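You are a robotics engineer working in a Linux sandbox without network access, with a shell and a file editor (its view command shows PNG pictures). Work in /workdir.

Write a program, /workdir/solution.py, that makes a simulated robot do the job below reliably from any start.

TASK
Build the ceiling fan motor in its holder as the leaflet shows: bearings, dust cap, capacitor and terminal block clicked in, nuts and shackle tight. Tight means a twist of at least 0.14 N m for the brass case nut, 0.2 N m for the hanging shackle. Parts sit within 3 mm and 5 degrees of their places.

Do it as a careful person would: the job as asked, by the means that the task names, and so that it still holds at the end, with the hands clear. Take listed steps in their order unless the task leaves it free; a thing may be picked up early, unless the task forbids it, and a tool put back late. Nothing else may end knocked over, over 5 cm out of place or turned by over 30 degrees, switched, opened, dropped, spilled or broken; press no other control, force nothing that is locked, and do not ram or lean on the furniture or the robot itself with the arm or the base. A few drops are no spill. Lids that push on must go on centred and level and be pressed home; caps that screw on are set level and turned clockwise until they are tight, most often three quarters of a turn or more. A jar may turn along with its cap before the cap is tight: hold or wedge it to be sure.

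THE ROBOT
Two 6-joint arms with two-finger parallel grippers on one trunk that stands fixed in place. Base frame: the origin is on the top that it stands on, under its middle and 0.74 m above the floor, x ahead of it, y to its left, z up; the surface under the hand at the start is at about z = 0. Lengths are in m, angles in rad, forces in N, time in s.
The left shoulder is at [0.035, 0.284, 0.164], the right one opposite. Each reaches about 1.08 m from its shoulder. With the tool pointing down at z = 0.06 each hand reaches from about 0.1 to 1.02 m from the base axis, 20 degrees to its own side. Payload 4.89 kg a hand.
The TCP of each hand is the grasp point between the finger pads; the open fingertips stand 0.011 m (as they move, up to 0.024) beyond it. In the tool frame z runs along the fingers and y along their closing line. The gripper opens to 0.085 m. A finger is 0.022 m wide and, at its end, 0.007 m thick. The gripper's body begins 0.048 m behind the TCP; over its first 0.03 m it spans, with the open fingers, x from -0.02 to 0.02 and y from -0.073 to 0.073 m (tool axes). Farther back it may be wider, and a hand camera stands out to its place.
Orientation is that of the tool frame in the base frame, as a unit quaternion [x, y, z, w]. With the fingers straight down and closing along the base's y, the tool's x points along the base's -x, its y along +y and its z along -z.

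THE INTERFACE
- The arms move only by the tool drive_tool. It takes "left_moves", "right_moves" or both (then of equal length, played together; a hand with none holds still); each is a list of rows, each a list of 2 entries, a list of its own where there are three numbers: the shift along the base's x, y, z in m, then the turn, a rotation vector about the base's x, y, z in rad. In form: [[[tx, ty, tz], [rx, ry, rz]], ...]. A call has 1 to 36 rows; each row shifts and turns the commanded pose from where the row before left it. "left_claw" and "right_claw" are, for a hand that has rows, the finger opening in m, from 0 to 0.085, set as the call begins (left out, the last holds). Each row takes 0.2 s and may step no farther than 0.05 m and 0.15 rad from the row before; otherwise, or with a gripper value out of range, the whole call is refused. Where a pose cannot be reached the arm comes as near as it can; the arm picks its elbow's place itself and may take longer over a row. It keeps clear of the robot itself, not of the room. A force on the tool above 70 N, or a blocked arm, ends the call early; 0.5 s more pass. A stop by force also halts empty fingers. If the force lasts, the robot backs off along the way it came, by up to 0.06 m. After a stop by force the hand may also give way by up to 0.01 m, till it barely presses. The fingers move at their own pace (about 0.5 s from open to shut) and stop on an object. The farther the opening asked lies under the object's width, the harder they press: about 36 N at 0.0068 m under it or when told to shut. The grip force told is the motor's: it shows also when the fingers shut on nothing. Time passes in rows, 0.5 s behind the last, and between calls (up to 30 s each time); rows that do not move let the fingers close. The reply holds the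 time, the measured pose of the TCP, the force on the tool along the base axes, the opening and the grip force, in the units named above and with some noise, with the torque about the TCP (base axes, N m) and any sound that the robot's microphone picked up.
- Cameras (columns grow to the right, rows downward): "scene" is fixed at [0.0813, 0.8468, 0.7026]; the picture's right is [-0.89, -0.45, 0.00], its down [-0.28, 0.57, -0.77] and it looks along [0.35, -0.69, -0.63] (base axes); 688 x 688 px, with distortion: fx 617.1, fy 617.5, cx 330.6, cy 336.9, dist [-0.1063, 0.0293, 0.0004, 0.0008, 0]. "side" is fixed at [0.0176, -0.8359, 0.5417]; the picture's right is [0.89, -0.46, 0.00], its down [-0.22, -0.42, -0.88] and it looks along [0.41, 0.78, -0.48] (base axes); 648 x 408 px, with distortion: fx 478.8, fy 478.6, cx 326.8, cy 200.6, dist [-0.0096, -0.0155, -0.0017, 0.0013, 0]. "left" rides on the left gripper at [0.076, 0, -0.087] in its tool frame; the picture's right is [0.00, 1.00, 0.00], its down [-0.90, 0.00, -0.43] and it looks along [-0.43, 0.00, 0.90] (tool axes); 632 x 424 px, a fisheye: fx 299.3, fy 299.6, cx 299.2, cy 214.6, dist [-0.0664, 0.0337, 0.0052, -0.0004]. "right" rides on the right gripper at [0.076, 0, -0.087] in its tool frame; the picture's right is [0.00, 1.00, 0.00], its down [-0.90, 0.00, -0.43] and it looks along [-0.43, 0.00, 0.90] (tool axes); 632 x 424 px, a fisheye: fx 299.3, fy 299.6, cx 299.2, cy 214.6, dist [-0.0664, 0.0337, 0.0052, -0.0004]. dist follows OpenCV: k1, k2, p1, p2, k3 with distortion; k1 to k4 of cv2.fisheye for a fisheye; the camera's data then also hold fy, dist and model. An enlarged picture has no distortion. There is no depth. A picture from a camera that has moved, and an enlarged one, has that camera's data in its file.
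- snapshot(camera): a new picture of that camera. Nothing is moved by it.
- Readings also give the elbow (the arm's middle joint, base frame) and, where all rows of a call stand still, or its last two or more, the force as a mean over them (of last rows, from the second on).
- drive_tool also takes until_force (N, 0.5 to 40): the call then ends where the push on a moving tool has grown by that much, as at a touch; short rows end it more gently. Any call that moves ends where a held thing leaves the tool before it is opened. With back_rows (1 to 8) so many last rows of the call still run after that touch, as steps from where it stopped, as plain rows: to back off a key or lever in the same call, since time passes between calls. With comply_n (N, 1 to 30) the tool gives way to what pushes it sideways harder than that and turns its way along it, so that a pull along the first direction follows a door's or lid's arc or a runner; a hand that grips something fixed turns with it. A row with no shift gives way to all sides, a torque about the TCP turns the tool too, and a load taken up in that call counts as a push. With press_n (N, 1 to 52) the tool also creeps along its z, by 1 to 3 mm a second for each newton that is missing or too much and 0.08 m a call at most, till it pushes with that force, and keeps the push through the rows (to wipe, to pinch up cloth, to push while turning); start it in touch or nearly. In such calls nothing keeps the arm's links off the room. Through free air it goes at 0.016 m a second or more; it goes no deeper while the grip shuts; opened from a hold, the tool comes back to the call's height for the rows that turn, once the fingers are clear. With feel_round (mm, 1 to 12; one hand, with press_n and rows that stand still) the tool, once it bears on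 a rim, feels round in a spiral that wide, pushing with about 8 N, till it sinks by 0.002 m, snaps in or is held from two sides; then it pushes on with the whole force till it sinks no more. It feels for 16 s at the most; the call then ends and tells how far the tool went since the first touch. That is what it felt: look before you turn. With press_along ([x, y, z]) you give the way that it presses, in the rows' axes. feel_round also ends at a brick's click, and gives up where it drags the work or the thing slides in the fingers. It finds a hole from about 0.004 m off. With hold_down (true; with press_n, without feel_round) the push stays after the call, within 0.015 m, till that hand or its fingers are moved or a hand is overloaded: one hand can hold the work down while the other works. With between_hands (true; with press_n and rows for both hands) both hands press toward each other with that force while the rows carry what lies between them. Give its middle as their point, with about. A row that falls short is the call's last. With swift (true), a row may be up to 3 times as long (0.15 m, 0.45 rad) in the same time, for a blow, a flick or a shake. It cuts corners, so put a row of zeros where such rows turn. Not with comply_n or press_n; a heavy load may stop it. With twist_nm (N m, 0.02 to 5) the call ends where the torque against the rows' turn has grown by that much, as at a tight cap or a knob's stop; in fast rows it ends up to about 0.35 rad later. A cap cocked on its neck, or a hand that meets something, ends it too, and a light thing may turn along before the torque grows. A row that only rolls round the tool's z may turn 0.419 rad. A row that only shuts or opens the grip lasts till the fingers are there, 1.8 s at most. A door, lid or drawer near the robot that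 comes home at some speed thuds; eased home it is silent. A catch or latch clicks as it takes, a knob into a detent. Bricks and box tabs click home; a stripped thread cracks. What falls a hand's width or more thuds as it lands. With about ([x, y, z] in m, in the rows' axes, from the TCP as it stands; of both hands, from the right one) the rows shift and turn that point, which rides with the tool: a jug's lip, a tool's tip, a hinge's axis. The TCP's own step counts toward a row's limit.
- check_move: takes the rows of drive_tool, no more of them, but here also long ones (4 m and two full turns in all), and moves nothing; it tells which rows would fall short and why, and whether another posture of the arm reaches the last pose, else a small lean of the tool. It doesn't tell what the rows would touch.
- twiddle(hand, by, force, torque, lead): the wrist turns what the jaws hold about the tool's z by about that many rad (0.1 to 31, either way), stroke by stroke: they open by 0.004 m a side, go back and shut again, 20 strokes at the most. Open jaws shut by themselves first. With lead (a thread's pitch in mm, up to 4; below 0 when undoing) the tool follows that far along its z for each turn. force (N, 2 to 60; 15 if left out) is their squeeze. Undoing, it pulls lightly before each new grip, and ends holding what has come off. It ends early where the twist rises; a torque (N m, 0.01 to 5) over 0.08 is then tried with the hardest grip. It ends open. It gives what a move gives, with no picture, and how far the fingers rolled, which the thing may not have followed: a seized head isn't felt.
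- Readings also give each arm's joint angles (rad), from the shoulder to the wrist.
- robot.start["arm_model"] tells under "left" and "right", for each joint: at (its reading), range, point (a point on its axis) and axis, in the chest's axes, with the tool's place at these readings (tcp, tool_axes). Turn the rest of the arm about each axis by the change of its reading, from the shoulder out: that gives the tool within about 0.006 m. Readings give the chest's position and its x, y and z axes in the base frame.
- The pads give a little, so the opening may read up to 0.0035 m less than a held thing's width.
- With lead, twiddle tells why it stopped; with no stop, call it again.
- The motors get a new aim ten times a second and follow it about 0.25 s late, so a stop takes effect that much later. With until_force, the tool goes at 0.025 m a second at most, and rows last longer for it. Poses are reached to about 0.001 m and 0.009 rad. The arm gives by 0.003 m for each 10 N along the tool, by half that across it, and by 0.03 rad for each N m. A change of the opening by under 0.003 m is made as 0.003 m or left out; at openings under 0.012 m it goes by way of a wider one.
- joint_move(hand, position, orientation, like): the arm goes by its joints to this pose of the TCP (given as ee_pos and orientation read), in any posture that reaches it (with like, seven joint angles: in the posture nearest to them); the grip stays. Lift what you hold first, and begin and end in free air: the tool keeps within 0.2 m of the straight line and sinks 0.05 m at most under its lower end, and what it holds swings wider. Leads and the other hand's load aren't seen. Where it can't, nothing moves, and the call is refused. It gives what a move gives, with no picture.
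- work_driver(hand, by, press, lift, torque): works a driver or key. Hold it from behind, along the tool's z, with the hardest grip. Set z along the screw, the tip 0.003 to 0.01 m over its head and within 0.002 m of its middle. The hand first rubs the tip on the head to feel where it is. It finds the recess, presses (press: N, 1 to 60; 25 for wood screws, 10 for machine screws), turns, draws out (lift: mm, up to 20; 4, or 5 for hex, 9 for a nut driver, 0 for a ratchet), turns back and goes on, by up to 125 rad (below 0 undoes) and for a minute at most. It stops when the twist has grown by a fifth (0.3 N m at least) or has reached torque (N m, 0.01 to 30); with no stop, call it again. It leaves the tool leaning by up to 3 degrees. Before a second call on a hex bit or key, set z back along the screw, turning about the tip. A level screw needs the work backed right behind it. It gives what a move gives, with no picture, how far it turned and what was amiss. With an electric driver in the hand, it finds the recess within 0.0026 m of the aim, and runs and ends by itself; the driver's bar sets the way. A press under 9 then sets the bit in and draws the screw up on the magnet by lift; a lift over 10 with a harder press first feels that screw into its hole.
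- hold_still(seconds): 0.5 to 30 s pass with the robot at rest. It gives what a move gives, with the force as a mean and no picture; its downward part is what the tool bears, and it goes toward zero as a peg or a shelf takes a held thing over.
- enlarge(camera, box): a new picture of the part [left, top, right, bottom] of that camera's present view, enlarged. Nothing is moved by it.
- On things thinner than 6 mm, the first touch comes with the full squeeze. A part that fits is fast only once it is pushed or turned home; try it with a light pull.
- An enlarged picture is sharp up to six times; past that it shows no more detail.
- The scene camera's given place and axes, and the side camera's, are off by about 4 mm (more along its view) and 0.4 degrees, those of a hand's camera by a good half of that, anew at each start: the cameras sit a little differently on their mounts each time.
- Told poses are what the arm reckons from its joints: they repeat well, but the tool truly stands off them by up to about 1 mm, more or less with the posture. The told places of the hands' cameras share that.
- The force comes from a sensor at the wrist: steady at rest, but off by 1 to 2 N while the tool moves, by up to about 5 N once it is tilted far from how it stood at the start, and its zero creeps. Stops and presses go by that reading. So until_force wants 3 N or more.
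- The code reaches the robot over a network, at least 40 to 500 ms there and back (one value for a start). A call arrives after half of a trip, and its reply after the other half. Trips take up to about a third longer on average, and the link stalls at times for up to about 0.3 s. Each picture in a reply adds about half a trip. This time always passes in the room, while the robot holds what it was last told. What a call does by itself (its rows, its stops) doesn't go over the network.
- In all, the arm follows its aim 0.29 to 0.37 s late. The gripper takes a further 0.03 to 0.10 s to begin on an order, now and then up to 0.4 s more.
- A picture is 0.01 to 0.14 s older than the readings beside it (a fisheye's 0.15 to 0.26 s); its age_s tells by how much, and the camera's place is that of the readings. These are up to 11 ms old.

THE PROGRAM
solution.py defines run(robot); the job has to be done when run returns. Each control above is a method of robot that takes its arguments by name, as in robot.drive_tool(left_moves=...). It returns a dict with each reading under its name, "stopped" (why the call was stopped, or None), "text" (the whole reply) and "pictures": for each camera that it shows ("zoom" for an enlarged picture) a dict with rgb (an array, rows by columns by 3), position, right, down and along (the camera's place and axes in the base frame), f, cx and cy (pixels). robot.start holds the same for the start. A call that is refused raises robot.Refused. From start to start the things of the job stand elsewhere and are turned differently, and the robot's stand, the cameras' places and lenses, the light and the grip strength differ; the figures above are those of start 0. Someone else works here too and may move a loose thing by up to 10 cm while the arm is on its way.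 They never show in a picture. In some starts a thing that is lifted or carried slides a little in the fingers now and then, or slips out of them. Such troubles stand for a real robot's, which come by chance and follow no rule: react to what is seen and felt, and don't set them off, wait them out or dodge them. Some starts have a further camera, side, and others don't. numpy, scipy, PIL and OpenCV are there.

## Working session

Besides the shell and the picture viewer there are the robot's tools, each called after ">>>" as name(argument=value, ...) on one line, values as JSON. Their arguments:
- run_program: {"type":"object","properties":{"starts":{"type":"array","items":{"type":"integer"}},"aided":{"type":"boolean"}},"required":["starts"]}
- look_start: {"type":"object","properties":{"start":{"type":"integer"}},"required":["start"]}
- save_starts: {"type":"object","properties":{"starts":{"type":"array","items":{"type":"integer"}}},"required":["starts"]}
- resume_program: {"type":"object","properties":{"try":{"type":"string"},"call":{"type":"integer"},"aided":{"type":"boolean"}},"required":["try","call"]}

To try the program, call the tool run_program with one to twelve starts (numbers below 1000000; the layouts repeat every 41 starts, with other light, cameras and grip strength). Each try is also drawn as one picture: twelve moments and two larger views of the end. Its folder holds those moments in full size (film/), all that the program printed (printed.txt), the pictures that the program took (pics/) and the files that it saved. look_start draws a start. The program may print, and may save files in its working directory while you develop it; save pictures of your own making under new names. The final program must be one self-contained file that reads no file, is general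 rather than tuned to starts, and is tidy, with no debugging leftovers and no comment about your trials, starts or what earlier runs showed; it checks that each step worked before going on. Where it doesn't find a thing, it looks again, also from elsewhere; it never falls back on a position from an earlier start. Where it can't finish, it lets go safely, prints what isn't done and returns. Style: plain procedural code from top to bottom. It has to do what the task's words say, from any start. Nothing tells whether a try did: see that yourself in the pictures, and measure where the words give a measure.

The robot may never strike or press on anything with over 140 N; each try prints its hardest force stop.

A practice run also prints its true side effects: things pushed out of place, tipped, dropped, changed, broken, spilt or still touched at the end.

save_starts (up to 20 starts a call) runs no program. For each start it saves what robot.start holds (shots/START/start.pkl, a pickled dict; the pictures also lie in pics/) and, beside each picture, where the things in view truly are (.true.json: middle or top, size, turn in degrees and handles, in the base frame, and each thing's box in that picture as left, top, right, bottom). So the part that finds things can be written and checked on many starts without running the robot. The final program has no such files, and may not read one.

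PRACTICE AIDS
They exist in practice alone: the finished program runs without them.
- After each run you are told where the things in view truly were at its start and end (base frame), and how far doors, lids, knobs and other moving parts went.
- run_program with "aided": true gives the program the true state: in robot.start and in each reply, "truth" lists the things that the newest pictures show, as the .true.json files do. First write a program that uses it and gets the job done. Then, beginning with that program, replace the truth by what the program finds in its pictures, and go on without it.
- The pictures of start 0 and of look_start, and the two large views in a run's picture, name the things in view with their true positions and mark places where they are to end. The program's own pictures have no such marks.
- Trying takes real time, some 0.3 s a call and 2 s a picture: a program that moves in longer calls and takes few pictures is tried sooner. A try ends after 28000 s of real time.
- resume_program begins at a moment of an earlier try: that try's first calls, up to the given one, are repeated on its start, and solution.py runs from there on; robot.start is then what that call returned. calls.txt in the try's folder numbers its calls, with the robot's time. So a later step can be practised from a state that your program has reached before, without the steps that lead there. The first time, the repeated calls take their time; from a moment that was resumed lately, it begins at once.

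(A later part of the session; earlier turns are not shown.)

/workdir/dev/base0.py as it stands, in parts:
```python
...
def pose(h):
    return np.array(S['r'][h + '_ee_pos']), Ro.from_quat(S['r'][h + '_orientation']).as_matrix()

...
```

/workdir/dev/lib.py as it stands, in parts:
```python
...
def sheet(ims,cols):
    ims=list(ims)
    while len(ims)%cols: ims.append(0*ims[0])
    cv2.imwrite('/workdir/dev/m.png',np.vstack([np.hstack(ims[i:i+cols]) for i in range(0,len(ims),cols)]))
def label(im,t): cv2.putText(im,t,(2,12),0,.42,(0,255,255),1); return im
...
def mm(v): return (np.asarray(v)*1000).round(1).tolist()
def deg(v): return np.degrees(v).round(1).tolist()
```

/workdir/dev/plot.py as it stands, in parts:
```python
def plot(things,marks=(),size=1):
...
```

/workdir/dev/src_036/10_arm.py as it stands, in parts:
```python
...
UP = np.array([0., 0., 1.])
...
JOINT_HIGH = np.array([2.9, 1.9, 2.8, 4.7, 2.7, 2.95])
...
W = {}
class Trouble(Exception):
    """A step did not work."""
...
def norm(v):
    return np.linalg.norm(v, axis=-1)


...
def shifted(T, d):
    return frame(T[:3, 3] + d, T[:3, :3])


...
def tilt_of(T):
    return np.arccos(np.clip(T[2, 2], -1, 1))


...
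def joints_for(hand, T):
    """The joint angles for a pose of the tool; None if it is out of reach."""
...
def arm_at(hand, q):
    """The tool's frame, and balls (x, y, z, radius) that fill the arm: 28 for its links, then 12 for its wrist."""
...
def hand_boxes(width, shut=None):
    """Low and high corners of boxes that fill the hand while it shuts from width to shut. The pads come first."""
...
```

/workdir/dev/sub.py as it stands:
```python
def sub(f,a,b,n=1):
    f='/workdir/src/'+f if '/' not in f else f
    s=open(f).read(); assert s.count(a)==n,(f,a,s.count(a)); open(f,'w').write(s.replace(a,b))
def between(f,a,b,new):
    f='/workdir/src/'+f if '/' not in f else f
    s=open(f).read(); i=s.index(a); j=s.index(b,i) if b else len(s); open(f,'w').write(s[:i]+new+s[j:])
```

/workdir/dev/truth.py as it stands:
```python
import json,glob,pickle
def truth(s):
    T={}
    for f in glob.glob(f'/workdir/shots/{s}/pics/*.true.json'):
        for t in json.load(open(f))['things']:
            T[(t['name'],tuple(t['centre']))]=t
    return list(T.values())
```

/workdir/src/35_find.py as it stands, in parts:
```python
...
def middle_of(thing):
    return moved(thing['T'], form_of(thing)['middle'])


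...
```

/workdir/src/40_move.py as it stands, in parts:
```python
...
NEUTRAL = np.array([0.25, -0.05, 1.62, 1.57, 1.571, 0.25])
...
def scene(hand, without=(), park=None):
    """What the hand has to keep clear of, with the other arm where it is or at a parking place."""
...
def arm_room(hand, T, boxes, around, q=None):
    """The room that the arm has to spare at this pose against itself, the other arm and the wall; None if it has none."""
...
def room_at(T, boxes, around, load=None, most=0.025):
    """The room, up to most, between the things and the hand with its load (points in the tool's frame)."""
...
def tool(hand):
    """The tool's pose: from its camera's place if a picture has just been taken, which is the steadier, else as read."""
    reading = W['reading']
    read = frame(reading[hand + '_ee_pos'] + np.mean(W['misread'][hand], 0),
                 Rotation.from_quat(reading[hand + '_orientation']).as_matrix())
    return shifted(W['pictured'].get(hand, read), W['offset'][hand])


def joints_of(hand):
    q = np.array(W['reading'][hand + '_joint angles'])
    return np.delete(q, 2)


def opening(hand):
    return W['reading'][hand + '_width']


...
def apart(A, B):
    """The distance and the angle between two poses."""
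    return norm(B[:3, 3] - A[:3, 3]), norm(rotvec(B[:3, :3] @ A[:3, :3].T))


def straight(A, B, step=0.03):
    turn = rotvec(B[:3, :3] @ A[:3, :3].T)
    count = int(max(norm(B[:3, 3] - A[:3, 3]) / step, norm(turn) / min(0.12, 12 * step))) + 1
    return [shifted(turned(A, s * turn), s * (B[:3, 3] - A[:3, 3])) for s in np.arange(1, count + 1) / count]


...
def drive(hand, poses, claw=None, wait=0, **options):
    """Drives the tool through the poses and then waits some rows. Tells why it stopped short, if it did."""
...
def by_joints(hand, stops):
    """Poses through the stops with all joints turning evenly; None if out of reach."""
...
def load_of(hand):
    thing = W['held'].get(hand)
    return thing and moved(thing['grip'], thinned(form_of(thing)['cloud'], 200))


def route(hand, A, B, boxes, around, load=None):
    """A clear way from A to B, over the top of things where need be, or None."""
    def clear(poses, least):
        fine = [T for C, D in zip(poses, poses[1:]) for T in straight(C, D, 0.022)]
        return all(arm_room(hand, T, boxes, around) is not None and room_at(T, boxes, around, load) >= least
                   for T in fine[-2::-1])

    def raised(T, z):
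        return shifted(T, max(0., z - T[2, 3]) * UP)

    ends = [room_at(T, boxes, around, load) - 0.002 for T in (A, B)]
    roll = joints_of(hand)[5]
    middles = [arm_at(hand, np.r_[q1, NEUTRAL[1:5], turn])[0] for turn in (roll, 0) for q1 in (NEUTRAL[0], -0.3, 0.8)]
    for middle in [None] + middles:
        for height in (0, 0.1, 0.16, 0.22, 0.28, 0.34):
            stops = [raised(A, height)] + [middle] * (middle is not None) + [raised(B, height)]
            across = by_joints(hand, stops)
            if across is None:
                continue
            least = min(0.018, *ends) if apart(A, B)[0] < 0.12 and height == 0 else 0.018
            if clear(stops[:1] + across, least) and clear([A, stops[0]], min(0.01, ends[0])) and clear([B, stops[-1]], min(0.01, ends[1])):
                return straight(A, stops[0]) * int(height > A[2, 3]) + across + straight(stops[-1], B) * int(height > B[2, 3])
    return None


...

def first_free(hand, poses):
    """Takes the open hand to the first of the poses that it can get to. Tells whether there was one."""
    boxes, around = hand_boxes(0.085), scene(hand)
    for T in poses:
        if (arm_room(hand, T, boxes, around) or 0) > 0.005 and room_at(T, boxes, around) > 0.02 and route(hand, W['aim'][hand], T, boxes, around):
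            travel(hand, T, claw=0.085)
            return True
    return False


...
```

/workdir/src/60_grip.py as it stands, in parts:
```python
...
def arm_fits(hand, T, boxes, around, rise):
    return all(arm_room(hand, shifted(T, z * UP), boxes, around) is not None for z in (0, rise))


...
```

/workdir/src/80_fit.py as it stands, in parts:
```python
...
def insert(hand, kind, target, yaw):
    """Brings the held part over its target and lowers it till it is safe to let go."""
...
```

```bash
cd /workdir && ls /tmp/stuck_* 2>/dev/null | head -80; cat dev/lib.py; cat dev/hooks.py; cat dev/plot.py
```

```text
/tmp/stuck_11_5.pkl
/tmp/stuck_11_6.pkl
/tmp/stuck_11_7.pkl
/tmp/stuck_11_8.pkl
/tmp/stuck_14_10.pkl
/tmp/stuck_14_7.pkl
/tmp/stuck_14_8.pkl
/tmp/stuck_14_9.pkl
/tmp/stuck_15_6.pkl
/tmp/stuck_17_11.pkl
/tmp/stuck_17_12.pkl
/tmp/stuck_17_13.pkl
/tmp/stuck_17_2.pkl
/tmp/stuck_17_3.pkl
/tmp/stuck_17_4.pkl
/tmp/stuck_17_5.pkl
/tmp/stuck_18_12.pkl
/tmp/stuck_18_14.pkl
/tmp/stuck_18_16.pkl
/tmp/stuck_18_4.pkl
/tmp/stuck_18_7.pkl
/tmp/stuck_18_8.pkl
/tmp/stuck_18_9.pkl
/tmp/stuck_1_10.pkl
/tmp/stuck_1_8.pkl
/tmp/stuck_1_9.pkl
/tmp/stuck_4_1.pkl
/tmp/stuck_4_2.pkl
/tmp/stuck_4_3.pkl
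/tmp/stuck_4_4.pkl
/tmp/stuck_4_8.pkl
/tmp/stuck_6_10.pkl
/tmp/stuck_6_12.pkl
/tmp/stuck_6_14.pkl
/tmp/stuck_6_16.pkl
/tmp/stuck_6_17.pkl
/tmp/stuck_6_18.pkl
/tmp/stuck_6_3.pkl
/tmp/stuck_6_5.pkl
/tmp/stuck_6_7.pkl
/tmp/stuck_9_4.pkl
/tmp/stuck_9_5.pkl
/tmp/stuck_9_6.pkl
/tmp/stuck_9_7.pkl
import os; os.environ["OPENBLAS_NUM_THREADS"]="1"; import cv2; cv2.setNumThreads(1)
import glob, json, time, os, sys, pickle
for f in sorted(glob.glob('/workdir/src/*.py')): exec(compile(open(f).read(), f, 'exec'))
W['shapes']=SH=build_shapes(); W['bench']={}
def load(f,hand=None):
    c=json.load(open(f[:-4]+'.json')); rgb=np.ascontiguousarray(cv2.imread(f)[:,:,::-1])
    hand=hand or ('left' if 'left' in f else 'right')
    return dict(rgb=rgb,eye=np.array(c['position']),axes=np.array([c['right'],c['down'],c['along']]),f=c['f'],centre=np.array([c['cx'],c['cy']]),screens=[],layers={},hand=hand,name=f)
def overlay(form,T,pic,size=420,crop=True):
    _,uv,n,l=outline(form,T,pic,3000)
    c=project(pic,moved(T,form['middle'])); r=form['size']*1.15*pic['f']/norm(moved(T,form['middle'])-pic['eye'])
    if not crop: c=np.array([316,316.]); r=316
    k=size/2/r; im=cv2.warpAffine(pic['rgb'][:,:,::-1].copy(),np.array([[k,0,size/2-k*c[0]],[0,k,size/2-k*c[1]]]),(size,size),flags=2)
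    im=(255*(im/255.)**.75).astype(np.uint8)
    for p in (uv-c)*k+size/2: cv2.circle(im,(int(p[0]*8),int(p[1]*8)),6,(0,255,0),-1,cv2.LINE_AA,3)
    return im
def sheet(ims,cols):
    ims=list(ims)
    while len(ims)%cols: ims.append(0*ims[0])
    cv2.imwrite('/workdir/dev/m.png',np.vstack([np.hstack(ims[i:i+cols]) for i in range(0,len(ims),cols)]))
def label(im,t): cv2.putText(im,t,(2,12),0,.42,(0,255,255),1); return im
sys.path.insert(0,'/workdir/dev')
from truth import truth
NAMES={'bright rotor ring':'rotor ring','rewound stator':'stator','brass spacer':'spacer','small copper-brown cover':'cover','case washer':'washer','blue carrier plate':'carrier plate','black rubber sleeve':'sleeve','copper-brown canopy':'canopy','red-sealed bearing':'red bearing','brass case nut':'nut','blue-sealed bearing':'blue bearing','steel dust cap':'dust cap'}
def survey_dir(s): return '/workdir/runs/007_start0' if s==0 else f'/workdir/runs/008_start{s}'
def lp(d,n):
    p=pickle.load(open(f'{d}/p{n:03d}.pkl','rb')); p['rgb']=np.ascontiguousarray(cv2.imread(f'{d}/p{n:03d}.jpg')[:,:,::-1]); p['layers']={}; W['bench'].update(p['bench']); return p
def state(d,name=''):
    s=pickle.load(open(sorted(glob.glob(f'{d}/state_*{name}*.pkl'))[-1],'rb')); W.update(s['W']); return s
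def mm(v): return (np.asarray(v)*1000).round(1).tolist()
def deg(v): return np.degrees(v).round(1).tolist()


# ======== dev hooks
import glob, pickle, time, os, sys, traceback, json
DEV = dict(n=0, calls=0, t0=time.time(), pics=[])
def log(*a):
    with open('log.txt', 'a') as f: print(f"[{DEV['calls']} {W['reading'].get('clock',0):.0f}s]", *a, file=f)
def mm(v): return (np.asarray(v) * 1000).round(1).tolist()
def deg(v): return np.degrees(v).round(1).tolist()
_call, _photo = call, photo
def call(name, **a):
    DEV['calls'] += 1
    r = _call(name, **a)
    DEV['last'] = r
    if r.get('stopped') and 'as much as was asked' not in r['stopped'] or name in ('twiddle',) or any(k in a for k in ('press_n',)) or 'thud' in r['text'] or 'sound' in r['text'] or 'heard' in r['text']:
        h = 'left' if 'left_moves' in a or a.get('hand') == 'left' else 'right'
        log('  ', name, {k: v for k, v in a.items() if 'moves' not in k}, '->', [l[:170] for l in r['text'].split('\n') if not l.startswith(('left_', 'right_', 'chest', 'clock', 'left joints', 'right joints'))],
            mm(r[h + '_ee_pos']), 'F', r[h + '_ft_force'], 'M', r[h + '_torque'], 'w', r[h + '_width'])
    if 'truth' in r:
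        for t in r['truth']: DEV.setdefault('truth', {})[t['name']] = t
    return r
def photo(hand, point, size):
    aim = W['aim'][hand]; pic = _photo(hand, point, size); open('track.txt', 'a').write(f"{DEV['n'] + 1} {hand} {mm(tool(hand)[:3, 3] - aim[:3, 3])} {mm(rotvec(tool(hand)[:3, :3] @ aim[:3, :3].T))}\n"); DEV['n'] += 1; pic['name'] = n = f"p{DEV['n']:03d}"
    cv2.imwrite(n + '.jpg', pic['rgb'][:, :, ::-1], [cv2.IMWRITE_JPEG_QUALITY, 97])
    pickle.dump(dict({k: v for k, v in pic.items() if k not in ('rgb', 'layers')}, tool=tool(hand), width=opening(hand), bench=dict(W['bench']), call=DEV['calls']), open(n + '.pkl', 'wb'))
    return pic
def checkpoint(name):
    if DEV.get('nocheck'): return
    pickle.dump(dict(W={k: v for k, v in W.items() if k not in ('robot', 'shapes', 'reading')}, calls=DEV['calls'], n=DEV['n'], clock=W['reading']['clock'], ee=W['reading']['right_ee_pos']), open(f"state_{DEV['calls']:04d}_{name}.pkl", 'wb'))
    log('== checkpoint', name, f"real {time.time()-DEV['t0']:.0f}s cpu {time.process_time():.0f}s")
def restore(robot, f=None):
    if f is None:
        for f in sorted(glob.glob('/workdir/runs/*_start' + os.getcwd().split('_start')[-1] + '/state_*.pkl'))[::-1]:
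            s = pickle.load(open(f, 'rb'))
            if abs(s.get('clock', -9) - robot.start['clock']) < 2.5 and norm(np.array(s['ee']) - robot.start['right_ee_pos']) < 0.002: break
        else: raise SystemExit('no checkpoint at clock %s' % robot.start['clock'])
    s = pickle.load(open(f, 'rb')); W.clear(); W.update(s['W'], robot=robot, reading=robot.start, shapes=build_shapes()); DEV.update(calls=s['calls'], n=s['n'])
    W['pictured'] = {}; W.setdefault('heard', False); W.setdefault('misread', {'right': [np.array([-.0008, .0006, -.0002])], 'left': [np.array([.0007, .0001, .0002])]})
def plot(things,marks=(),size=1):
    im=np.full((460,760,3),255,np.uint8); P=lambda p:(int((0.55-p[1])*650),int((0.7-p[0])*650))
    for p in W['surroundings']: cv2.circle(im,P(p),0,(200,200,200))
    for t in things:
        c=(0,0,0) if not t.get('loose') else tuple(int(x) for x in np.random.RandomState(len(t['kind'])*7+ord(t['kind'][0])).randint(0,220,3))
        for p in thinned(cloud_of(t),1500): cv2.circle(im,P(p),0,c)
    for t in things:
        if t.get('loose'): cv2.putText(im,t['kind'][:4],P(middle_of(t)+(0.02,0.015,0)),0,.35,(0,0,200))
    for y in (-.42,.42): cv2.circle(im,P((.06,y)),48,(255,0,0))
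    for m in marks: cv2.drawMarker(im,P(m),(0,160,0),0,10)
    return im
```

```bash
cd /workdir && cat src/35_find.py
```

```text
# ---------------------------------------------------------------- finding the things on the bench

UPRIGHT, ON_SIDE, ON_FLANK, ON_HEAD = (0, 0, 0), (0, np.pi / 2, 0), (np.pi / 2, 0, 0), (np.pi, 0, 0)

# Of each kind: the paint that gives it away, that paint's spread and height in mm, and the ways it can lie.
# A way comes with the turn in degrees after which it looks the same, and a handicap if it shows little detail.
KINDS = {'case': ('iron', 45, 35, [(UPRIGHT, 0, 0)]),
         'cover': ('copper', 45, 15, [(UPRIGHT, 0, 0)]),
         'canopy': ('copper', 20, 45, [(UPRIGHT, 0, 0)]),
         'stator': ('coil', 25, 33, [(UPRIGHT, 0, 0)]),
         'rotor ring': ('yellow', 50, 20, [(UPRIGHT, 0, 0)]),
         'carrier plate': ('navy', 20, 5, [(UPRIGHT, 360, 0)]),
         'tray': (None, 40, 20, [(UPRIGHT, 360, 0)]),
         'stand': (None, 45, 18, [(UPRIGHT, 0, 0.4)]),
         'blue bearing': ('blue', 12, 11, [(UPRIGHT, 0, 0)]),
         'red bearing': ('red', 11, 10, [(UPRIGHT, 0, 0)]),
         'dust cap': ('steel', 15, 12, [(UPRIGHT, 0, 0), (ON_HEAD, 0, 0.1)]),
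         'washer': ('steel', 5, 12, [(UPRIGHT, 0, 0)]),
         'capacitor': ('white', 10, 18, [(ON_SIDE, 360, 0), (UPRIGHT, 0, 0), (ON_HEAD, 0, 0.15)]),
         'shackle': ('grey', 12, 18, [(ON_SIDE, 360, 0), (UPRIGHT, 180, 0), (ON_FLANK, 360, 0.05)]),
         'terminal block': ('white', 8, 14, [(UPRIGHT, 180, 0), (ON_SIDE, 360, 0.2), (ON_FLANK, 360, 0.25),
                                             (ON_HEAD, 180, 0.25)]),
         'sleeve': ('black', 7, 15, [(UPRIGHT, 0, 0), (ON_SIDE, 180, 0)]),
         'nut': ('brass', 7, 14, [(ON_SIDE, 360, 0), (UPRIGHT, 0, 0.08), (ON_HEAD, 0, 0.05)]),
         'spacer': ('brass', 7, 12, [(UPRIGHT, 0, 0), (ON_SIDE, 180, 0)])}

ON_STAND = 0.0043
FLAT_TOPPED = ('tray', 'holder', 'stand', 'dust cap', 'red bearing', 'blue bearing')

# The work place as it stands round the holder: the bench from its edge to the tape, the leaflet and the wall.
BENCH_SIDES = (-0.53, 0.44)
LEAFLET_FOOT, LEAFLET_TOP, LEAFLET_HALF = 0.165, (0.329, 0.265), 0.215
WALL = 0.36


def form_of(thing):
    return W['shapes'][thing['kind']]


def middle_of(thing):
    return moved(thing['T'], form_of(thing)['middle'])


def cloud_of(thing):
    return moved(thing['T'], form_of(thing)['cloud'])


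def resting(kind, R, spot):
    """The pose in which a part with these axes has its middle over the spot and its lowest point at its height."""
    form = W['shapes'][kind]
    middle = R @ form['middle']
    return frame(np.asarray(spot) - [middle[0], middle[1], (form['cloud'] @ R[2]).min() * (R[2, 2] < 0.99)], R)


def rest_axes(way, period, step=15):
    return [rot([0, 0, np.radians(yaw)]) @ rot(way) for yaw in range(0, period or 1, step)]


def supports(spot, things):
    """The heights at which something at about this spot could rest: on the bench or on one of the things."""
    tops = np.vstack([cloud_of(thing) for thing in things if thing['kind'] in FLAT_TOPPED] + [np.ones((1, 3))])
    tops = tops[norm(tops[:, :2] - spot[:2]) < 0.02]
    heights = set()
    for offset in ((0, 0), (0.009, 0), (-0.009, 0), (0, 0.009), (0, -0.009)):
        heights.add(round(tops[norm(tops[:, :2] - spot[:2] - offset) < 0.004, 2].max(initial=0.), 3))
    return sorted(heights)


def furniture():
    """Corner points of the robot's feet and trunk and, once the holder is known, of the leaflet."""
    ring = np.array([level(a) for a in np.arange(12) * np.pi / 6])
    solids = [np.vstack([ring * r + (x, y, 0), ring * r + (x, y, 0.2)])
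              for x, y, r in ((0.06, -0.42, 0.078), (0.06, 0.42, 0.078), (0.01, 0, 0.06))]
    if 'case' in W:
        solids.append(W['case']['T'][:3, 3] + [(x, y, z) for x, z in ((LEAFLET_FOOT, 0), LEAFLET_TOP, (WALL, 0))
                                               for y in (-LEAFLET_HALF, LEAFLET_HALF)])
    return solids


def cover_up(mask, pic, points, shrink):
    """Clears from the mask what the points' hull hides."""
    ahead = (points - pic['eye']) @ pic['axes'][2] > 0.02
    if ahead.sum() > 2:
        cv2.fillConvexPoly(mask, cv2.convexHull((project(pic, points[ahead]) / shrink).astype(np.int32)), 0)


def open_view(pic, things, small):
    """At a quarter of the picture's size: where it shows something other than furniture, the hand or a large thing."""
    mask = np.ones((len(pic['rgb']) // 4,) * 2, np.uint8)
    if small:
        wide = int(0.035 * pic['f'] / pic['eye'][2] / 4) * 2 + 1
        foreign = (layer(pic, 4, 'wood')[64:-64, 64:-64, 0] < 0.5).astype(np.uint8)
        mask -= cv2.morphologyEx(foreign, cv2.MORPH_OPEN, cv2.getStructuringElement(cv2.MORPH_ELLIPSE, (wide, wide)))
    for solid in furniture() + [faces.reshape(-1, 3) for faces in pic['screens']]:
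        cover_up(mask, pic, solid, 4)
    for thing in things:
        if form_of(thing)['size'] > 0.04 and thing['kind'] not in ('tray', 'holder'):
            solid = np.ones_like(mask)
            for face in (project(pic, moved(thing['T'], form_of(thing)['faces'])) / 4).astype(np.int32):
                cv2.fillConvexPoly(solid, face, 0)
            mask *= cv2.erode(solid, np.ones((3, 3)))
    return mask


def within_reach(kind, spot):
    if kind == 'case':
        return 0.2 < spot[0] < 0.55 and abs(spot[1]) < 0.25
    x, y, _ = spot - W['case']['T'][:3, 3]
    return spot[0] > 0.03 and x < (LEAFLET_FOOT if abs(y) < LEAFLET_HALF - 0.01 else WALL) and BENCH_SIDES[0] < y < BENCH_SIDES[1] + 0.015


def likely_spots(kind, pics, masks):
    """Places where the kind's paint gathers, the most likely first."""
    paint, spread, height, _ = KINDS[kind]
    peaks = []
    for pic, mask in zip(pics, masks):
        sigma = spread * MM * pic['f'] / pic['eye'][2] / 4
        share = layer(pic, 4, paint)[64:-64, 64:-64, 0] * mask
        cue = cv2.GaussianBlur(share, (0, 0), sigma, borderType=cv2.BORDER_CONSTANT)
        if spread < 10:
            cue -= 1.5 * cv2.GaussianBlur(share, (0, 0), 3 * sigma)
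        for v, u in np.argwhere((cue == maximum_filter(cue, int(2 * sigma) + 3)) & (cue > 0.03)):
            peaks.append((cue[v, u], on_level(pic, np.array([u, v]) * 4 + 1.5, height * MM)))
    spots = []
    for _, spot in sorted(peaks, key=lambda peak: -peak[0]):
        if within_reach(kind, spot) and all(norm(spot - other) > max(0.012, spread * MM) for other in spots):
            spots.append(spot)
    return spots


def best_view(pics, masks, spot, radius):
    """The picture that shows the spot and its surroundings most fully and directly."""
    points = spot + radius * np.array([(0, 0, 0), (1, 0, 0), (-1, 0, 0), (0, 1, 0), (0, -1, 0)])
    costs = []
    for pic, mask in zip(pics, masks):
        u, v = (project(pic, points[in_view(pic, points)]) / 4).astype(int).T
        costs.append(norm((pic['eye'] - spot)[:2]) - 0.03 * mask[v, u].sum() - 0.2 * len(u))
    return pics[int(np.argmin(costs))]


def overlap(a, b):
    """The share of the smaller thing's outline, seen from above, that it shares with the other at the same height."""
    small, large = sorted((a, b), key=lambda thing: form_of(thing)['size'])
    points, cloud = cloud_of(small), cloud_of(large)
    if norm(middle_of(a) - middle_of(b)) > form_of(a)['size'] + form_of(b)['size'] + 0.01:
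        return 0.
    if a['kind'] == b['kind'] and norm((middle_of(a) - middle_of(b))[:2]) < 0.015:
        return 1.
    hull = cv2.convexHull((cloud[:, :2] / MM).astype(np.float32))
    inside = np.array([cv2.pointPolygonTest(hull, tuple(p / MM), True) > -2 for p in thinned(points[:, :2], 60)])
    return inside.mean() * (points[:, 2].min() < min(cloud[:, 2].max(), form_of(large)['height']) - 0.004)


def spots_to_try(kind, pics, masks, things):
    if kind == 'stand':
        return [spot for x in np.arange(0.15, 0.7, 0.13) for y in np.arange(-0.55, 0.5, 0.13)
                for spot in [np.array([x, y, 0.018])] if within_reach(kind, spot)]
    if kind == 'tray':
        return [middle_of(thing) for thing in things if thing['kind'] == 'washer'][:2]
    spots = likely_spots(kind, pics, masks)
    if kind == 'washer':
        spots[:0] = [moved(thing['T'], np.array([4, y, 22]) * MM) for thing in things if thing['kind'] == 'tray'
                     for y in (-WASHER_PITCH, 0, WASHER_PITCH)]
    spots.sort(key=lambda spot: spot[1] > (W['case']['T'][1, 3] + BENCH_SIDES[1] if 'case' in W else 1) - 0.012 or any(
        norm((spot - middle_of(thing))[:2]) < 0.6 * form_of(thing)['size'] < 0.02 for thing in things))
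    return spots[:14 if W['shapes'][kind]['size'] < 0.04 else 4]


def guesses(kind, pics, things):
    """Poses that things of this kind may have in pictures taken from above, each with its score."""
    form, (_, spread, height, ways) = W['shapes'][kind], KINDS[kind]
    small = form['size'] < 0.04
    masks = [open_view(pic, things, small) for pic in pics]
    found = []
    for spot in spots_to_try(kind, pics, masks, things):
        pic = best_view(pics, masks, spot, 0.8 * form['size'])
        if not in_view(pic, spot):
            continue
        tries = []
        for z in supports(spot, things)[-(kind == 'washer'):] if small else [0.] + [ON_STAND] * (kind == 'stator'):
            under = on_level(pic, project(pic, spot), z + height * MM) * [1, 1, 0] + z * UP
            for way, period, handicap in ways:
                poses = [resting(kind, R, under) for R in rest_axes(way, period, 15 if small else 6)]
                best = search(form, poses, [pic], (3 + 1.5 * spread) * MM, max(0.9, spread / 25) * MM)
                tries += [(score - handicap, T, handicap) for score, T in best[:2 if small else 4]]
        for _, T, handicap in sorted(tries, key=lambda item: -item[0])[:5]:
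            T = fit(form, T, [pic], (2, 2, 0.3, 0.5, 0.5, 6), reaches=(1.2, 0.8, 0.6) if small else (4, 3, 2, 1.2, 0.8))
            found.append(dict(kind=kind, T=T, score=match(form, T, [pic], 0.6 * MM) - handicap))
    return found


def find(wanted, pics, things):
    """The best matches for the wanted kinds that have room beside each other and the given things."""
    wanted, chosen = list(wanted), []
    for thing in sorted((guess for kind in set(wanted) for guess in guesses(kind, pics, things)), key=lambda t: -t['score']):
        others = [other for other in chosen + things if 'tray' not in (thing['kind'], other['kind'])
                  and other['kind'] != 'holder']
        if thing['kind'] in wanted and thing['score'] > 0.25 and all(overlap(thing, other) < 0.5 for other in others):
            wanted.remove(thing['kind'])
            chosen.append(thing)
    return chosen
```

```bash
cd /workdir && cat > dev/t25.py <<'EOF'
exec(open('/workdir/dev/lib.py').read())
for f in sys.argv[1:]:
    s=pickle.load(open(f,'rb')); W.update(s['W']); S=s['S']
    if 'fail' not in S: print(f,'no route fail',S['part']); continue
    hand,A,B,boxes,around,load=S['fail']
    print(f,S['part'],hand,'load' if load is not None else '','parked',W['parked'])
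    for n,T in (('A',A),('B',B)):
        q=joints_for(hand,T)
        print('  ',n,mm(T[:3,3]),np.round(T[:3,2],2),np.round(q,2) if q is not None else None,'room',mm(room_at(T,boxes,around,load)),
          'arm',[None if r is None else round(r*1000) for z in (0,.02,.05,.1,.15,.2,.25) for r in [arm_room(hand,shifted(T,z*UP),boxes,around)]])
EOF
python3 dev/t25.py /tmp/stuck_1_8.pkl /tmp/stuck_4_8.pkl /tmp/stuck_6_{3,5,7,10,12,14,16}.pkl /tmp/stuck_11_5.pkl /tmp/stuck_14_{7,8,9,10}.pkl /tmp/stuck_15_6.pkl /tmp/stuck_18_{4,7,12,14,16}.pkl
```

```text
/tmp/stuck_1_8.pkl terminal block right  parked {'right': None, 'left': 0}
   A [381.0, -51.2, 158.0] [-0.43  0.25 -0.87] [ 0.37  0.16  1.9   1.71  1.17 -2.32] room 2.200000047683716 arm [128, 128, 128, 128, 128, 128, 126]
   B [195.3, -386.4, 62.0] [-0.48 -0.14 -0.87] [-0.28 -0.44  2.65  1.75  1.84  2.65] room 20.399999618530273 arm [12, 4, None, None, None, 26, 66]
/tmp/stuck_4_8.pkl nut right  parked {'right': None, 'left': 0}
   A [277.2, -8.0, 153.7] [-0.  0. -1.] [0.79 0.01 2.07 2.09 1.57 2.92] room 12.399999618530273 arm [119, 119, 118, 116, 113, 109, 106]
   B [263.6, 0.4, 153.7] [-0.  0. -1.] None room 14.0 arm [None, None, None, None, None, None, None]
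/tmp/stuck_6_3.pkl nut right load parked {'right': None, 'left': 0}
   A [178.9, -157.6, 68.4] [ 0.86 -0.11 -0.5 ] [ 1.41  0.29  2.73  3.08  2.62 -1.64] room 25.0 arm [9, 11, 19, 23, 23, 23, 23]
   B [338.4, 48.3, 63.3] [ 0.43  0.25 -0.87] [0.86 0.34 2.29 3.12 1.74 0.3 ] room 25.0 arm [18, 32, 82, 94, 94, 94, 94]
/tmp/stuck_6_5.pkl nut right load parked {'right': None, 'left': 0}
   A [178.9, -157.6, 68.4] [ 0.86 -0.11 -0.5 ] [ 1.41  0.29  2.73  3.08  2.62 -1.64] room 25.0 arm [9, 11, 19, 23, 23, 23, 23]
   B [338.4, 48.3, 63.3] [ 0.43  0.25 -0.87] [0.86 0.34 2.29 3.12 1.74 0.3 ] room 25.0 arm [18, 32, 82, 94, 94, 94, 94]
/tmp/stuck_6_7.pkl nut right load parked {'right': None, 'left': 0}
   A [178.9, -157.6, 68.4] [ 0.86 -0.11 -0.5 ] [ 1.41  0.29  2.73  3.08  2.62 -1.64] room 25.0 arm [9, 11, 19, 23, 23, 23, 23]
   B [338.4, 48.3, 63.3] [ 0.43  0.25 -0.87] [0.86 0.34 2.29 3.12 1.74 0.3 ] room 25.0 arm [18, 32, 82, 94, 94, 94, 94]
/tmp/stuck_6_10.pkl nut right load parked {'right': None, 'left': 0}
   A [178.9, -157.6, 68.4] [ 0.86 -0.11 -0.5 ] [ 1.41  0.29  2.73  3.08  2.62 -1.64] room 25.0 arm [9, 11, 19, 23, 23, 23, 23]
   B [338.4, 48.3, 63.3] [ 0.43  0.25 -0.87] [0.86 0.34 2.29 3.12 1.74 0.3 ] room 25.0 arm [18, 32, 82, 94, 94, 94, 94]
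/tmp/stuck_6_12.pkl nut right load parked {'right': None, 'left': 0}
   A [178.9, -157.6, 68.4] [ 0.86 -0.11 -0.5 ] [ 1.41  0.29  2.73  3.08  2.62 -1.64] room 25.0 arm [9, 11, 19, 23, 23, 23, 23]
   B [338.4, 48.3, 63.3] [ 0.43  0.25 -0.87] [0.86 0.34 2.29 3.12 1.74 0.3 ] room 25.0 arm [18, 32, 82, 94, 94, 94, 94]
/tmp/stuck_6_14.pkl nut right load parked {'right': None, 'left': 0}
   A [178.9, -157.6, 68.4] [ 0.86 -0.11 -0.5 ] [ 1.41  0.29  2.73  3.08  2.62 -1.64] room 25.0 arm [9, 11, 19, 23, 23, 23, 23]
   B [338.4, 48.3, 63.3] [ 0.43  0.25 -0.87] [0.86 0.34 2.29 3.12 1.74 0.3 ] room 25.0 arm [18, 32, 82, 94, 94, 94, 94]
/tmp/stuck_6_16.pkl blue bearing right load parked {'right': None, 'left': 0}
   A [178.9, -157.6, 68.4] [ 0.86 -0.11 -0.5 ] [ 1.41  0.29  2.73  3.08  2.62 -1.64] room 25.0 arm [9, 11, 19, 23, 23, 23, 23]
   B [338.4, 48.3, 63.3] [ 0.43  0.25 -0.87] [0.86 0.34 2.29 3.12 1.74 0.3 ] room 25.0 arm [18, 32, 82, 94, 94, 94, 94]
/tmp/stuck_11_5.pkl nut right  parked {'right': None, 'left': 0}
   A [331.8, 48.1, 153.7] [-0.  0. -1.] [0.79 0.19 1.88 2.06 1.57 2.93] room 12.5 arm [120, 119, 118, 115, 113, 109, 105]
   B [318.3, 56.7, 153.7] [-0.  0. -1.] None room 14.199999809265137 arm [None, None, None, None, None, None, None]
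/tmp/stuck_14_7.pkl carrier plate left  parked {'right': 0, 'left': None}
   A [333.8, -120.6, 236.6] [-0.38  0.66 -0.64] [ 0.92  0.87  0.63  0.63  1.67 -0.08] room 25.0 arm [34, 35, 38, None, None, None, None]
   B [111.6, 229.8, 65.6] [ 0.65  0.4  -0.64] [ 1.47 -0.09  2.62  2.04  2.33 -0.92] room 14.600000381469727 arm [20, 19, 20, 20, 20, 18, 13]
/tmp/stuck_14_8.pkl capacitor right  parked {'right': None, 'left': 0}
   A [355.8, -106.4, 172.4] [-0.25 -0.43 -0.87] [0.62 0.2  1.77 1.49 1.78 2.77] room 6.199999809265137 arm [98, 96, 94, 89, 83, 77, 70]
   B [611.4, -626.4, 58.6] [ 0.35  0.79 -0.5 ] [-0.93  0.6   1.74  1.63  0.71  0.73] room 17.399999618530273 arm [None, None, None, None, None, None, None]
/tmp/stuck_14_9.pkl capacitor right  parked {'right': None, 'left': 0}
   A [355.8, -106.4, 172.4] [-0.25 -0.43 -0.87] [0.62 0.2  1.77 1.49 1.78 2.77] room 6.199999809265137 arm [98, 96, 94, 89, 83, 77, 70]
   B [611.4, -626.4, 58.6] [ 0.35  0.79 -0.5 ] [-0.93  0.6   1.74  1.63  0.71  0.73] room 17.399999618530273 arm [None, None, None, None, None, None, None]
/tmp/stuck_14_10.pkl capacitor right  parked {'right': None, 'left': 0}
   A [355.8, -106.4, 172.4] [-0.25 -0.43 -0.87] [0.62 0.2  1.77 1.49 1.78 2.77] room 6.199999809265137 arm [98, 96, 94, 89, 83, 77, 70]
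   B [611.4, -626.4, 58.6] [ 0.35  0.79 -0.5 ] [-0.93  0.6   1.74  1.63  0.71  0.73] room 17.399999618530273 arm [None, None, None, None, None, None, None]
/tmp/stuck_15_6.pkl sleeve right  parked {'right': None, 'left': 0}
   A [348.9, -63.2, 234.7] [ 0.01 -0.64 -0.77] [ 0.83  0.26  1.58  1.29  2.03 -0.63] room 25.0 arm [38, 35, 32, 25, 18, 11, 2]
   B [114.7, -142.3, 64.6] [ 0.64  0.   -0.77] [ 1.45 -0.03  2.71  2.78  2.26 -1.74] room 12.899999618530273 arm [None, None, None, 11, 24, 24, 24]
/tmp/stuck_18_4.pkl no route fail nut
/tmp/stuck_18_7.pkl no route fail nut
/tmp/stuck_18_12.pkl shackle right load parked {'right': None, 'left': 0}
   A [641.3, -296.8, 68.0] [ 0.7   0.31 -0.64] [-0.21  0.53  2.34  3.63  1.11  2.71] room 6.199999809265137 arm [39, 39, 39, 39, 39, 39, 39]
   B [620.0, -341.9, 53.0] [ 0.    0.77 -0.64] [-0.43  0.48  1.91  1.94  0.8   0.96] room 25.0 arm [23, 23, 23, 23, 23, 23, 23]
/tmp/stuck_18_14.pkl shackle right load parked {'right': None, 'left': 0}
   A [641.3, -296.8, 68.0] [ 0.7   0.31 -0.64] [-0.21  0.53  2.34  3.63  1.11  2.71] room 6.199999809265137 arm [39, 39, 39, 39, 39, 39, 39]
   B [620.0, -341.9, 53.0] [ 0.    0.77 -0.64] [-0.43  0.48  1.91  1.94  0.8   0.96] room 25.0 arm [23, 23, 23, 23, 23, 23, 23]
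/tmp/stuck_18_16.pkl shackle right load parked {'right': None, 'left': 0}
   A [641.3, -296.8, 68.0] [ 0.7   0.31 -0.64] [-0.21  0.53  2.34  3.63  1.11  2.71] room 6.199999809265137 arm [39, 39, 39, 39, 39, 39, 39]
   B [620.0, -341.9, 53.0] [ 0.    0.77 -0.64] [-0.43  0.48  1.91  1.94  0.8   0.96] room 25.0 arm [23, 23, 23, 23, 23, 23, 23]
```

```bash
cd /workdir && cat dev/sub.py && python3 - <<'EOF'
exec(open('/workdir/dev/sub.py').read())
between('src/40_move.py','def route(hand','def first_free','''def wander(hand, A, B, free):
    """Poses from A to B, found by growing trees of postures from both ends till they meet; None if they do not."""
    def extend(tree, goal):
        way = min(tree, key=lambda way: norm(way[-1] - goal))
        for q in np.linspace(way[-1], goal, int(np.abs(goal - way[-1]).max() / 0.04) + 2)[1:]:
            if not free(arm_at(hand, q)[0]):
                break
            way = way + [q]
            tree.append(way)
        return way

    ends, random = [joints_for(hand, T) for T in (A, B)], np.random.default_rng(0)
    trees = [[[q]] for q in ends]
    for turn in range(200):
        near = random.choice([NEUTRAL, trees[turn % 2][random.integers(len(trees[turn % 2]))][-1]])
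        way = extend(trees[turn % 2], near + random.normal(0, 0.3, 6))
        back = extend(trees[1 - turn % 2], way[-1])
        if np.allclose(way[-1], back[-1]):
            postures = (way + back[-2::-1])[::-1 if turn % 2 else 1]
            return by_joints(hand, [A] + [arm_at(hand, q)[0] for q in postures[1:-1]] + [B])
    return None


def route(hand, A, B, boxes, around, load=None):
    """A clear way from A to B, over the top of things where need be, or None."""
    def clear(poses, least):
        fine = [T for C, D in zip(poses, poses[1:]) for T in straight(C, D, 0.022)]
        return all(arm_room(hand, T, boxes, around) is not None and room_at(T, boxes, around, load) >= least
                   for T in fine[-2::-1])

    def free(T):
        least = min(0.015, *(room + 0.2 * norm((T - end)[:3, 3]) for room, end in zip(ends, (A, B))))
        return T[2, 2] < -0.3 and arm_room(hand, T, boxes, around) is not None and room_at(T, boxes, around, load) >= least

    def raised(T, z):
        return shifted(T, max(0., z - T[2, 3]) * UP)

    if joints_for(hand, A) is None or joints_for(hand, B) is None:
        return None
    ends = [room_at(T, boxes, around, load) - 0.002 for T in (A, B)]
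    roll = joints_of(hand)[5]
    middles = [arm_at(hand, np.r_[q1, NEUTRAL[1:5], turn])[0] for turn in (roll, 0) for q1 in (NEUTRAL[0], -0.3, 0.8)]
    for middle in [None] + middles:
        for height in (0, 0.1, 0.16, 0.22, 0.28, 0.34):
            stops = [raised(A, height)] + [middle] * (middle is not None) + [raised(B, height)]
            across = by_joints(hand, stops)
            if across is None:
                continue
            least = min(0.018, *ends) if apart(A, B)[0] < 0.12 and height == 0 else 0.018
            if clear(stops[:1] + across, least) and clear([A, stops[0]], min(0.01, ends[0])) and clear([B, stops[-1]], min(0.01, ends[1])):
                return straight(A, stops[0]) * int(height > A[2, 3]) + across + straight(stops[-1], B) * int(height > B[2, 3])
    return wander(hand, A, B, free)


def travel(hand, T, claw=None, wait=1):
    """Takes the hand, with what it holds, through free air to the pose. It narrows its fingers first if there is room."""
    start, around, widths = W['aim'][hand], scene(hand), [opening(hand)] + [claw] * (claw is not None)
    boxes, pause = hand_boxes(max(widths), min(widths)), []
    if widths[-1] < widths[0] - 0.01 and room_at(start, boxes, around) > 0.004:
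        boxes, pause = hand_boxes(claw), [start] * 2
    poses = route(hand, start, T, boxes, around, load_of(hand))
    if poses is None:
        raise Trouble(f'no clear way for the {hand} hand')
    W['parked'][hand] = None
    stopped = drive(hand, pause + poses, claw, wait)
    if stopped or apart(tool(hand), T)[0] > 0.004:
        raise Trouble(f'the {hand} hand stopped on its way: {stopped}')


''')
sub('src/60_grip.py','''    return all(arm_room(hand, shifted(T, z * UP), boxes, around) is not None for z in (0, rise))''',
'''    """Tells whether the arm can take this pose, rise from it, and still has a little room to roll."""
    poses = [T, shifted(T, rise / 2 * UP), shifted(T, rise * UP)]
    return all(arm_room(hand, P, boxes, around) is not None for P in poses) and abs(joints_for(hand, T)[5]) < JOINT_HIGH[5] - 0.15''')
EOF
cat >> dev/t25.py <<'EOF'
    W['reading']={hand+'_joint angles':np.insert(joints_for(hand,A),2,0)}
    t=time.time(); r=route(hand,A,B,boxes,around,load); print('   ->',r and len(r),round(time.time()-t,1), r and mm(max(T[2,3] for T in r)))
EOF
python3 dev/t25.py /tmp/stuck_1_8.pkl /tmp/stuck_6_3.pkl /tmp/stuck_14_{7,8}.pkl /tmp/stuck_15_6.pkl /tmp/stuck_18_12.pkl | grep -v '^   [AB]'
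```

```text
def sub(f,a,b,n=1):
    f='/workdir/src/'+f if '/' not in f else f
    s=open(f).read(); assert s.count(a)==n,(f,a,s.count(a)); open(f,'w').write(s.replace(a,b))
def between(f,a,b,new):
    f='/workdir/src/'+f if '/' not in f else f
    s=open(f).read(); i=s.index(a); j=s.index(b,i) if b else len(s); open(f,'w').write(s[:i]+new+s[j:])
/tmp/stuck_1_8.pkl terminal block right  parked {'right': None, 'left': 0}
   -> 125 2.8 157.4
/tmp/stuck_6_3.pkl nut right load parked {'right': None, 'left': 0}
   -> 140 2.8 372.6
/tmp/stuck_14_7.pkl carrier plate left  parked {'right': 0, 'left': None}
   -> 150 1.5 580.1
/tmp/stuck_14_8.pkl capacitor right  parked {'right': None, 'left': 0}
   -> None 2.0 None
/tmp/stuck_15_6.pkl sleeve right  parked {'right': None, 'left': 0}
   -> 59 1.0 263.5
/tmp/stuck_18_12.pkl shackle right load parked {'right': None, 'left': 0}
   -> 60 1.8 93.6
```

```bash
cd /workdir && sed -i 's/least = min(0.015, \*(room + 0.2/least = min(0.02, *(room + 0.2/' src/40_move.py && (N=900 python3 dev/sim.py 1 3 4 6 9 11 > /tmp/a.txt 2>&1 & N=900 python3 dev/sim.py 14 15 17 18 > /tmp/b.txt 2>&1; wait); cat /tmp/a.txt /tmp/b.txt
```

```text
1 [366.2, -24.1] 34s/6 rlrrlrrrrrrrrrrlrlr mv:red,spa,nut,sha 
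3 [367.4, -19.9] 32s/6 rlrrlrrrrrrrlrlrlr mv:nut,sha !nut:the fingers have no room at the nut | !nut:the fingers have no room at the nut | GAVEUP nut
4 [313.8, -71.2] 34s/9 rlrrlrrrrrrrlrlrlr mv:nut,cap,sha !washer:the fingers have no room at the washer | GAVEUP washer
6 [315.2, -119.0] 34s/6 llrrrrrrrrrrlrrrrr mv:nut,cap,sha !blue bearing:no view of the blue bearing | GAVEUP blue bearing
9 [311.4, 32.5] 41s/8 rlrrlrrrrrrrlrlllr mv:red,spa,nut,nut,cap,sha !washer:the fingers have no room at the washer | GAVEUP washer
11 [367.5, -15.6] 38s/6 rlrrlrrrrrrrlrlrlr mv:nut,blu,cap,sha !nut:no clear way for the right hand | !nut:the fingers have no room at the nut | GAVEUP nut
14 [315.0, -120.0] 36s/9 rlrrrrrrlrrrrllrrrr mv:red,nut,sha 
15 [365.0, -70.0] 34s/7 rlrrlrrrlrlrrlrrrlr mv:nut,sha 
17 [365.0, -120.0] 32s/7 rrrrrrrllrrrrrrrr mv:spa,nut,ter,sha !washer:the fingers have no room at the washer | GAVEUP washer | !carrier plate:no view of the carrier plate | GAVEUP carrier plate
18 [365.0, -20.0] 38s/7 rllrlrrrrrrrrrrllr mv:red,nut,nut,sha !nut:the fingers have no room at the nut | !nut:the fingers have no room at the nut | GAVEUP nut
```

```bash
cd /workdir && ls -t /tmp/stuck_* | head -40 | tr '\n' ' '; cat > dev/t26.py <<'EOF'
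exec(open('/workdir/dev/lib.py').read()); exec(open('/workdir/dev/plot.py').read())
ims=[]
for f in sys.argv[1:]:
    s=pickle.load(open(f'/tmp/stuck_{f}.pkl','rb')); W.update(s['W']); S=s['S']
    c=[t for t in W['things'] if t.get('loose') and t['kind']==S['part']]
    print(f,S['part'],[(mm(middle_of(t)),deg(tilt_of(t['T'])),t.get('chosen')) for t in c])
    ims.append(label(plot(W['things'],[middle_of(t) for t in c]),f))
sheet(ims,2)
EOF
```

```text
/tmp/stuck_11_8.pkl /tmp/stuck_11_7.pkl /tmp/stuck_11_6.pkl /tmp/stuck_11_5.pkl /tmp/stuck_9_7.pkl /tmp/stuck_9_6.pkl /tmp/stuck_9_5.pkl /tmp/stuck_9_4.pkl /tmp/stuck_18_9.pkl /tmp/stuck_18_8.pkl /tmp/stuck_18_7.pkl /tmp/stuck_6_6.pkl /tmp/stuck_6_5.pkl /tmp/stuck_6_4.pkl /tmp/stuck_18_4.pkl /tmp/stuck_17_13.pkl /tmp/stuck_17_12.pkl /tmp/stuck_17_11.pkl /tmp/stuck_17_5.pkl /tmp/stuck_17_4.pkl /tmp/stuck_17_3.pkl /tmp/stuck_17_2.pkl /tmp/stuck_4_4.pkl /tmp/stuck_4_3.pkl /tmp/stuck_4_2.pkl /tmp/stuck_4_1.pkl /tmp/stuck_3_6.pkl /tmp/stuck_3_5.pkl /tmp/stuck_3_4.pkl /tmp/stuck_3_1.pkl /tmp/stuck_18_16.pkl /tmp/stuck_18_14.pkl /tmp/stuck_18_12.pkl /tmp/stuck_6_18.pkl /tmp/stuck_6_17.pkl /tmp/stuck_6_16.pkl /tmp/stuck_6_14.pkl /tmp/stuck_6_12.pkl /tmp/stuck_6_10.pkl /tmp/stuck_6_7.pkl 
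```

```bash
cd /workdir && python3 dev/t26.py 3_4 4_2 6_4 9_5 11_7 17_3 17_11 18_7
```

```text
3_4 nut [([397.3, -476.4, 10.0], 90.6, -2)]
4_2 washer [([376.9, -395.1, 20.8], 0.1, -2)]
6_4 blue bearing [([103.5, -24.5, 5.5], 0.1, None)]
9_5 washer [([390.1, -339.4, 20.8], 0.1, -2)]
11_7 nut [([356.2, -334.0, 9.8], 89.5, -2)]
17_3 washer [([428.1, -444.0, 22.1], 0.1, -2)]
17_11 carrier plate [([648.7, 145.8, 13.9], 0.0, None)]
18_7 nut [([566.4, 207.7, 9.8], 90.0, -2)]
```

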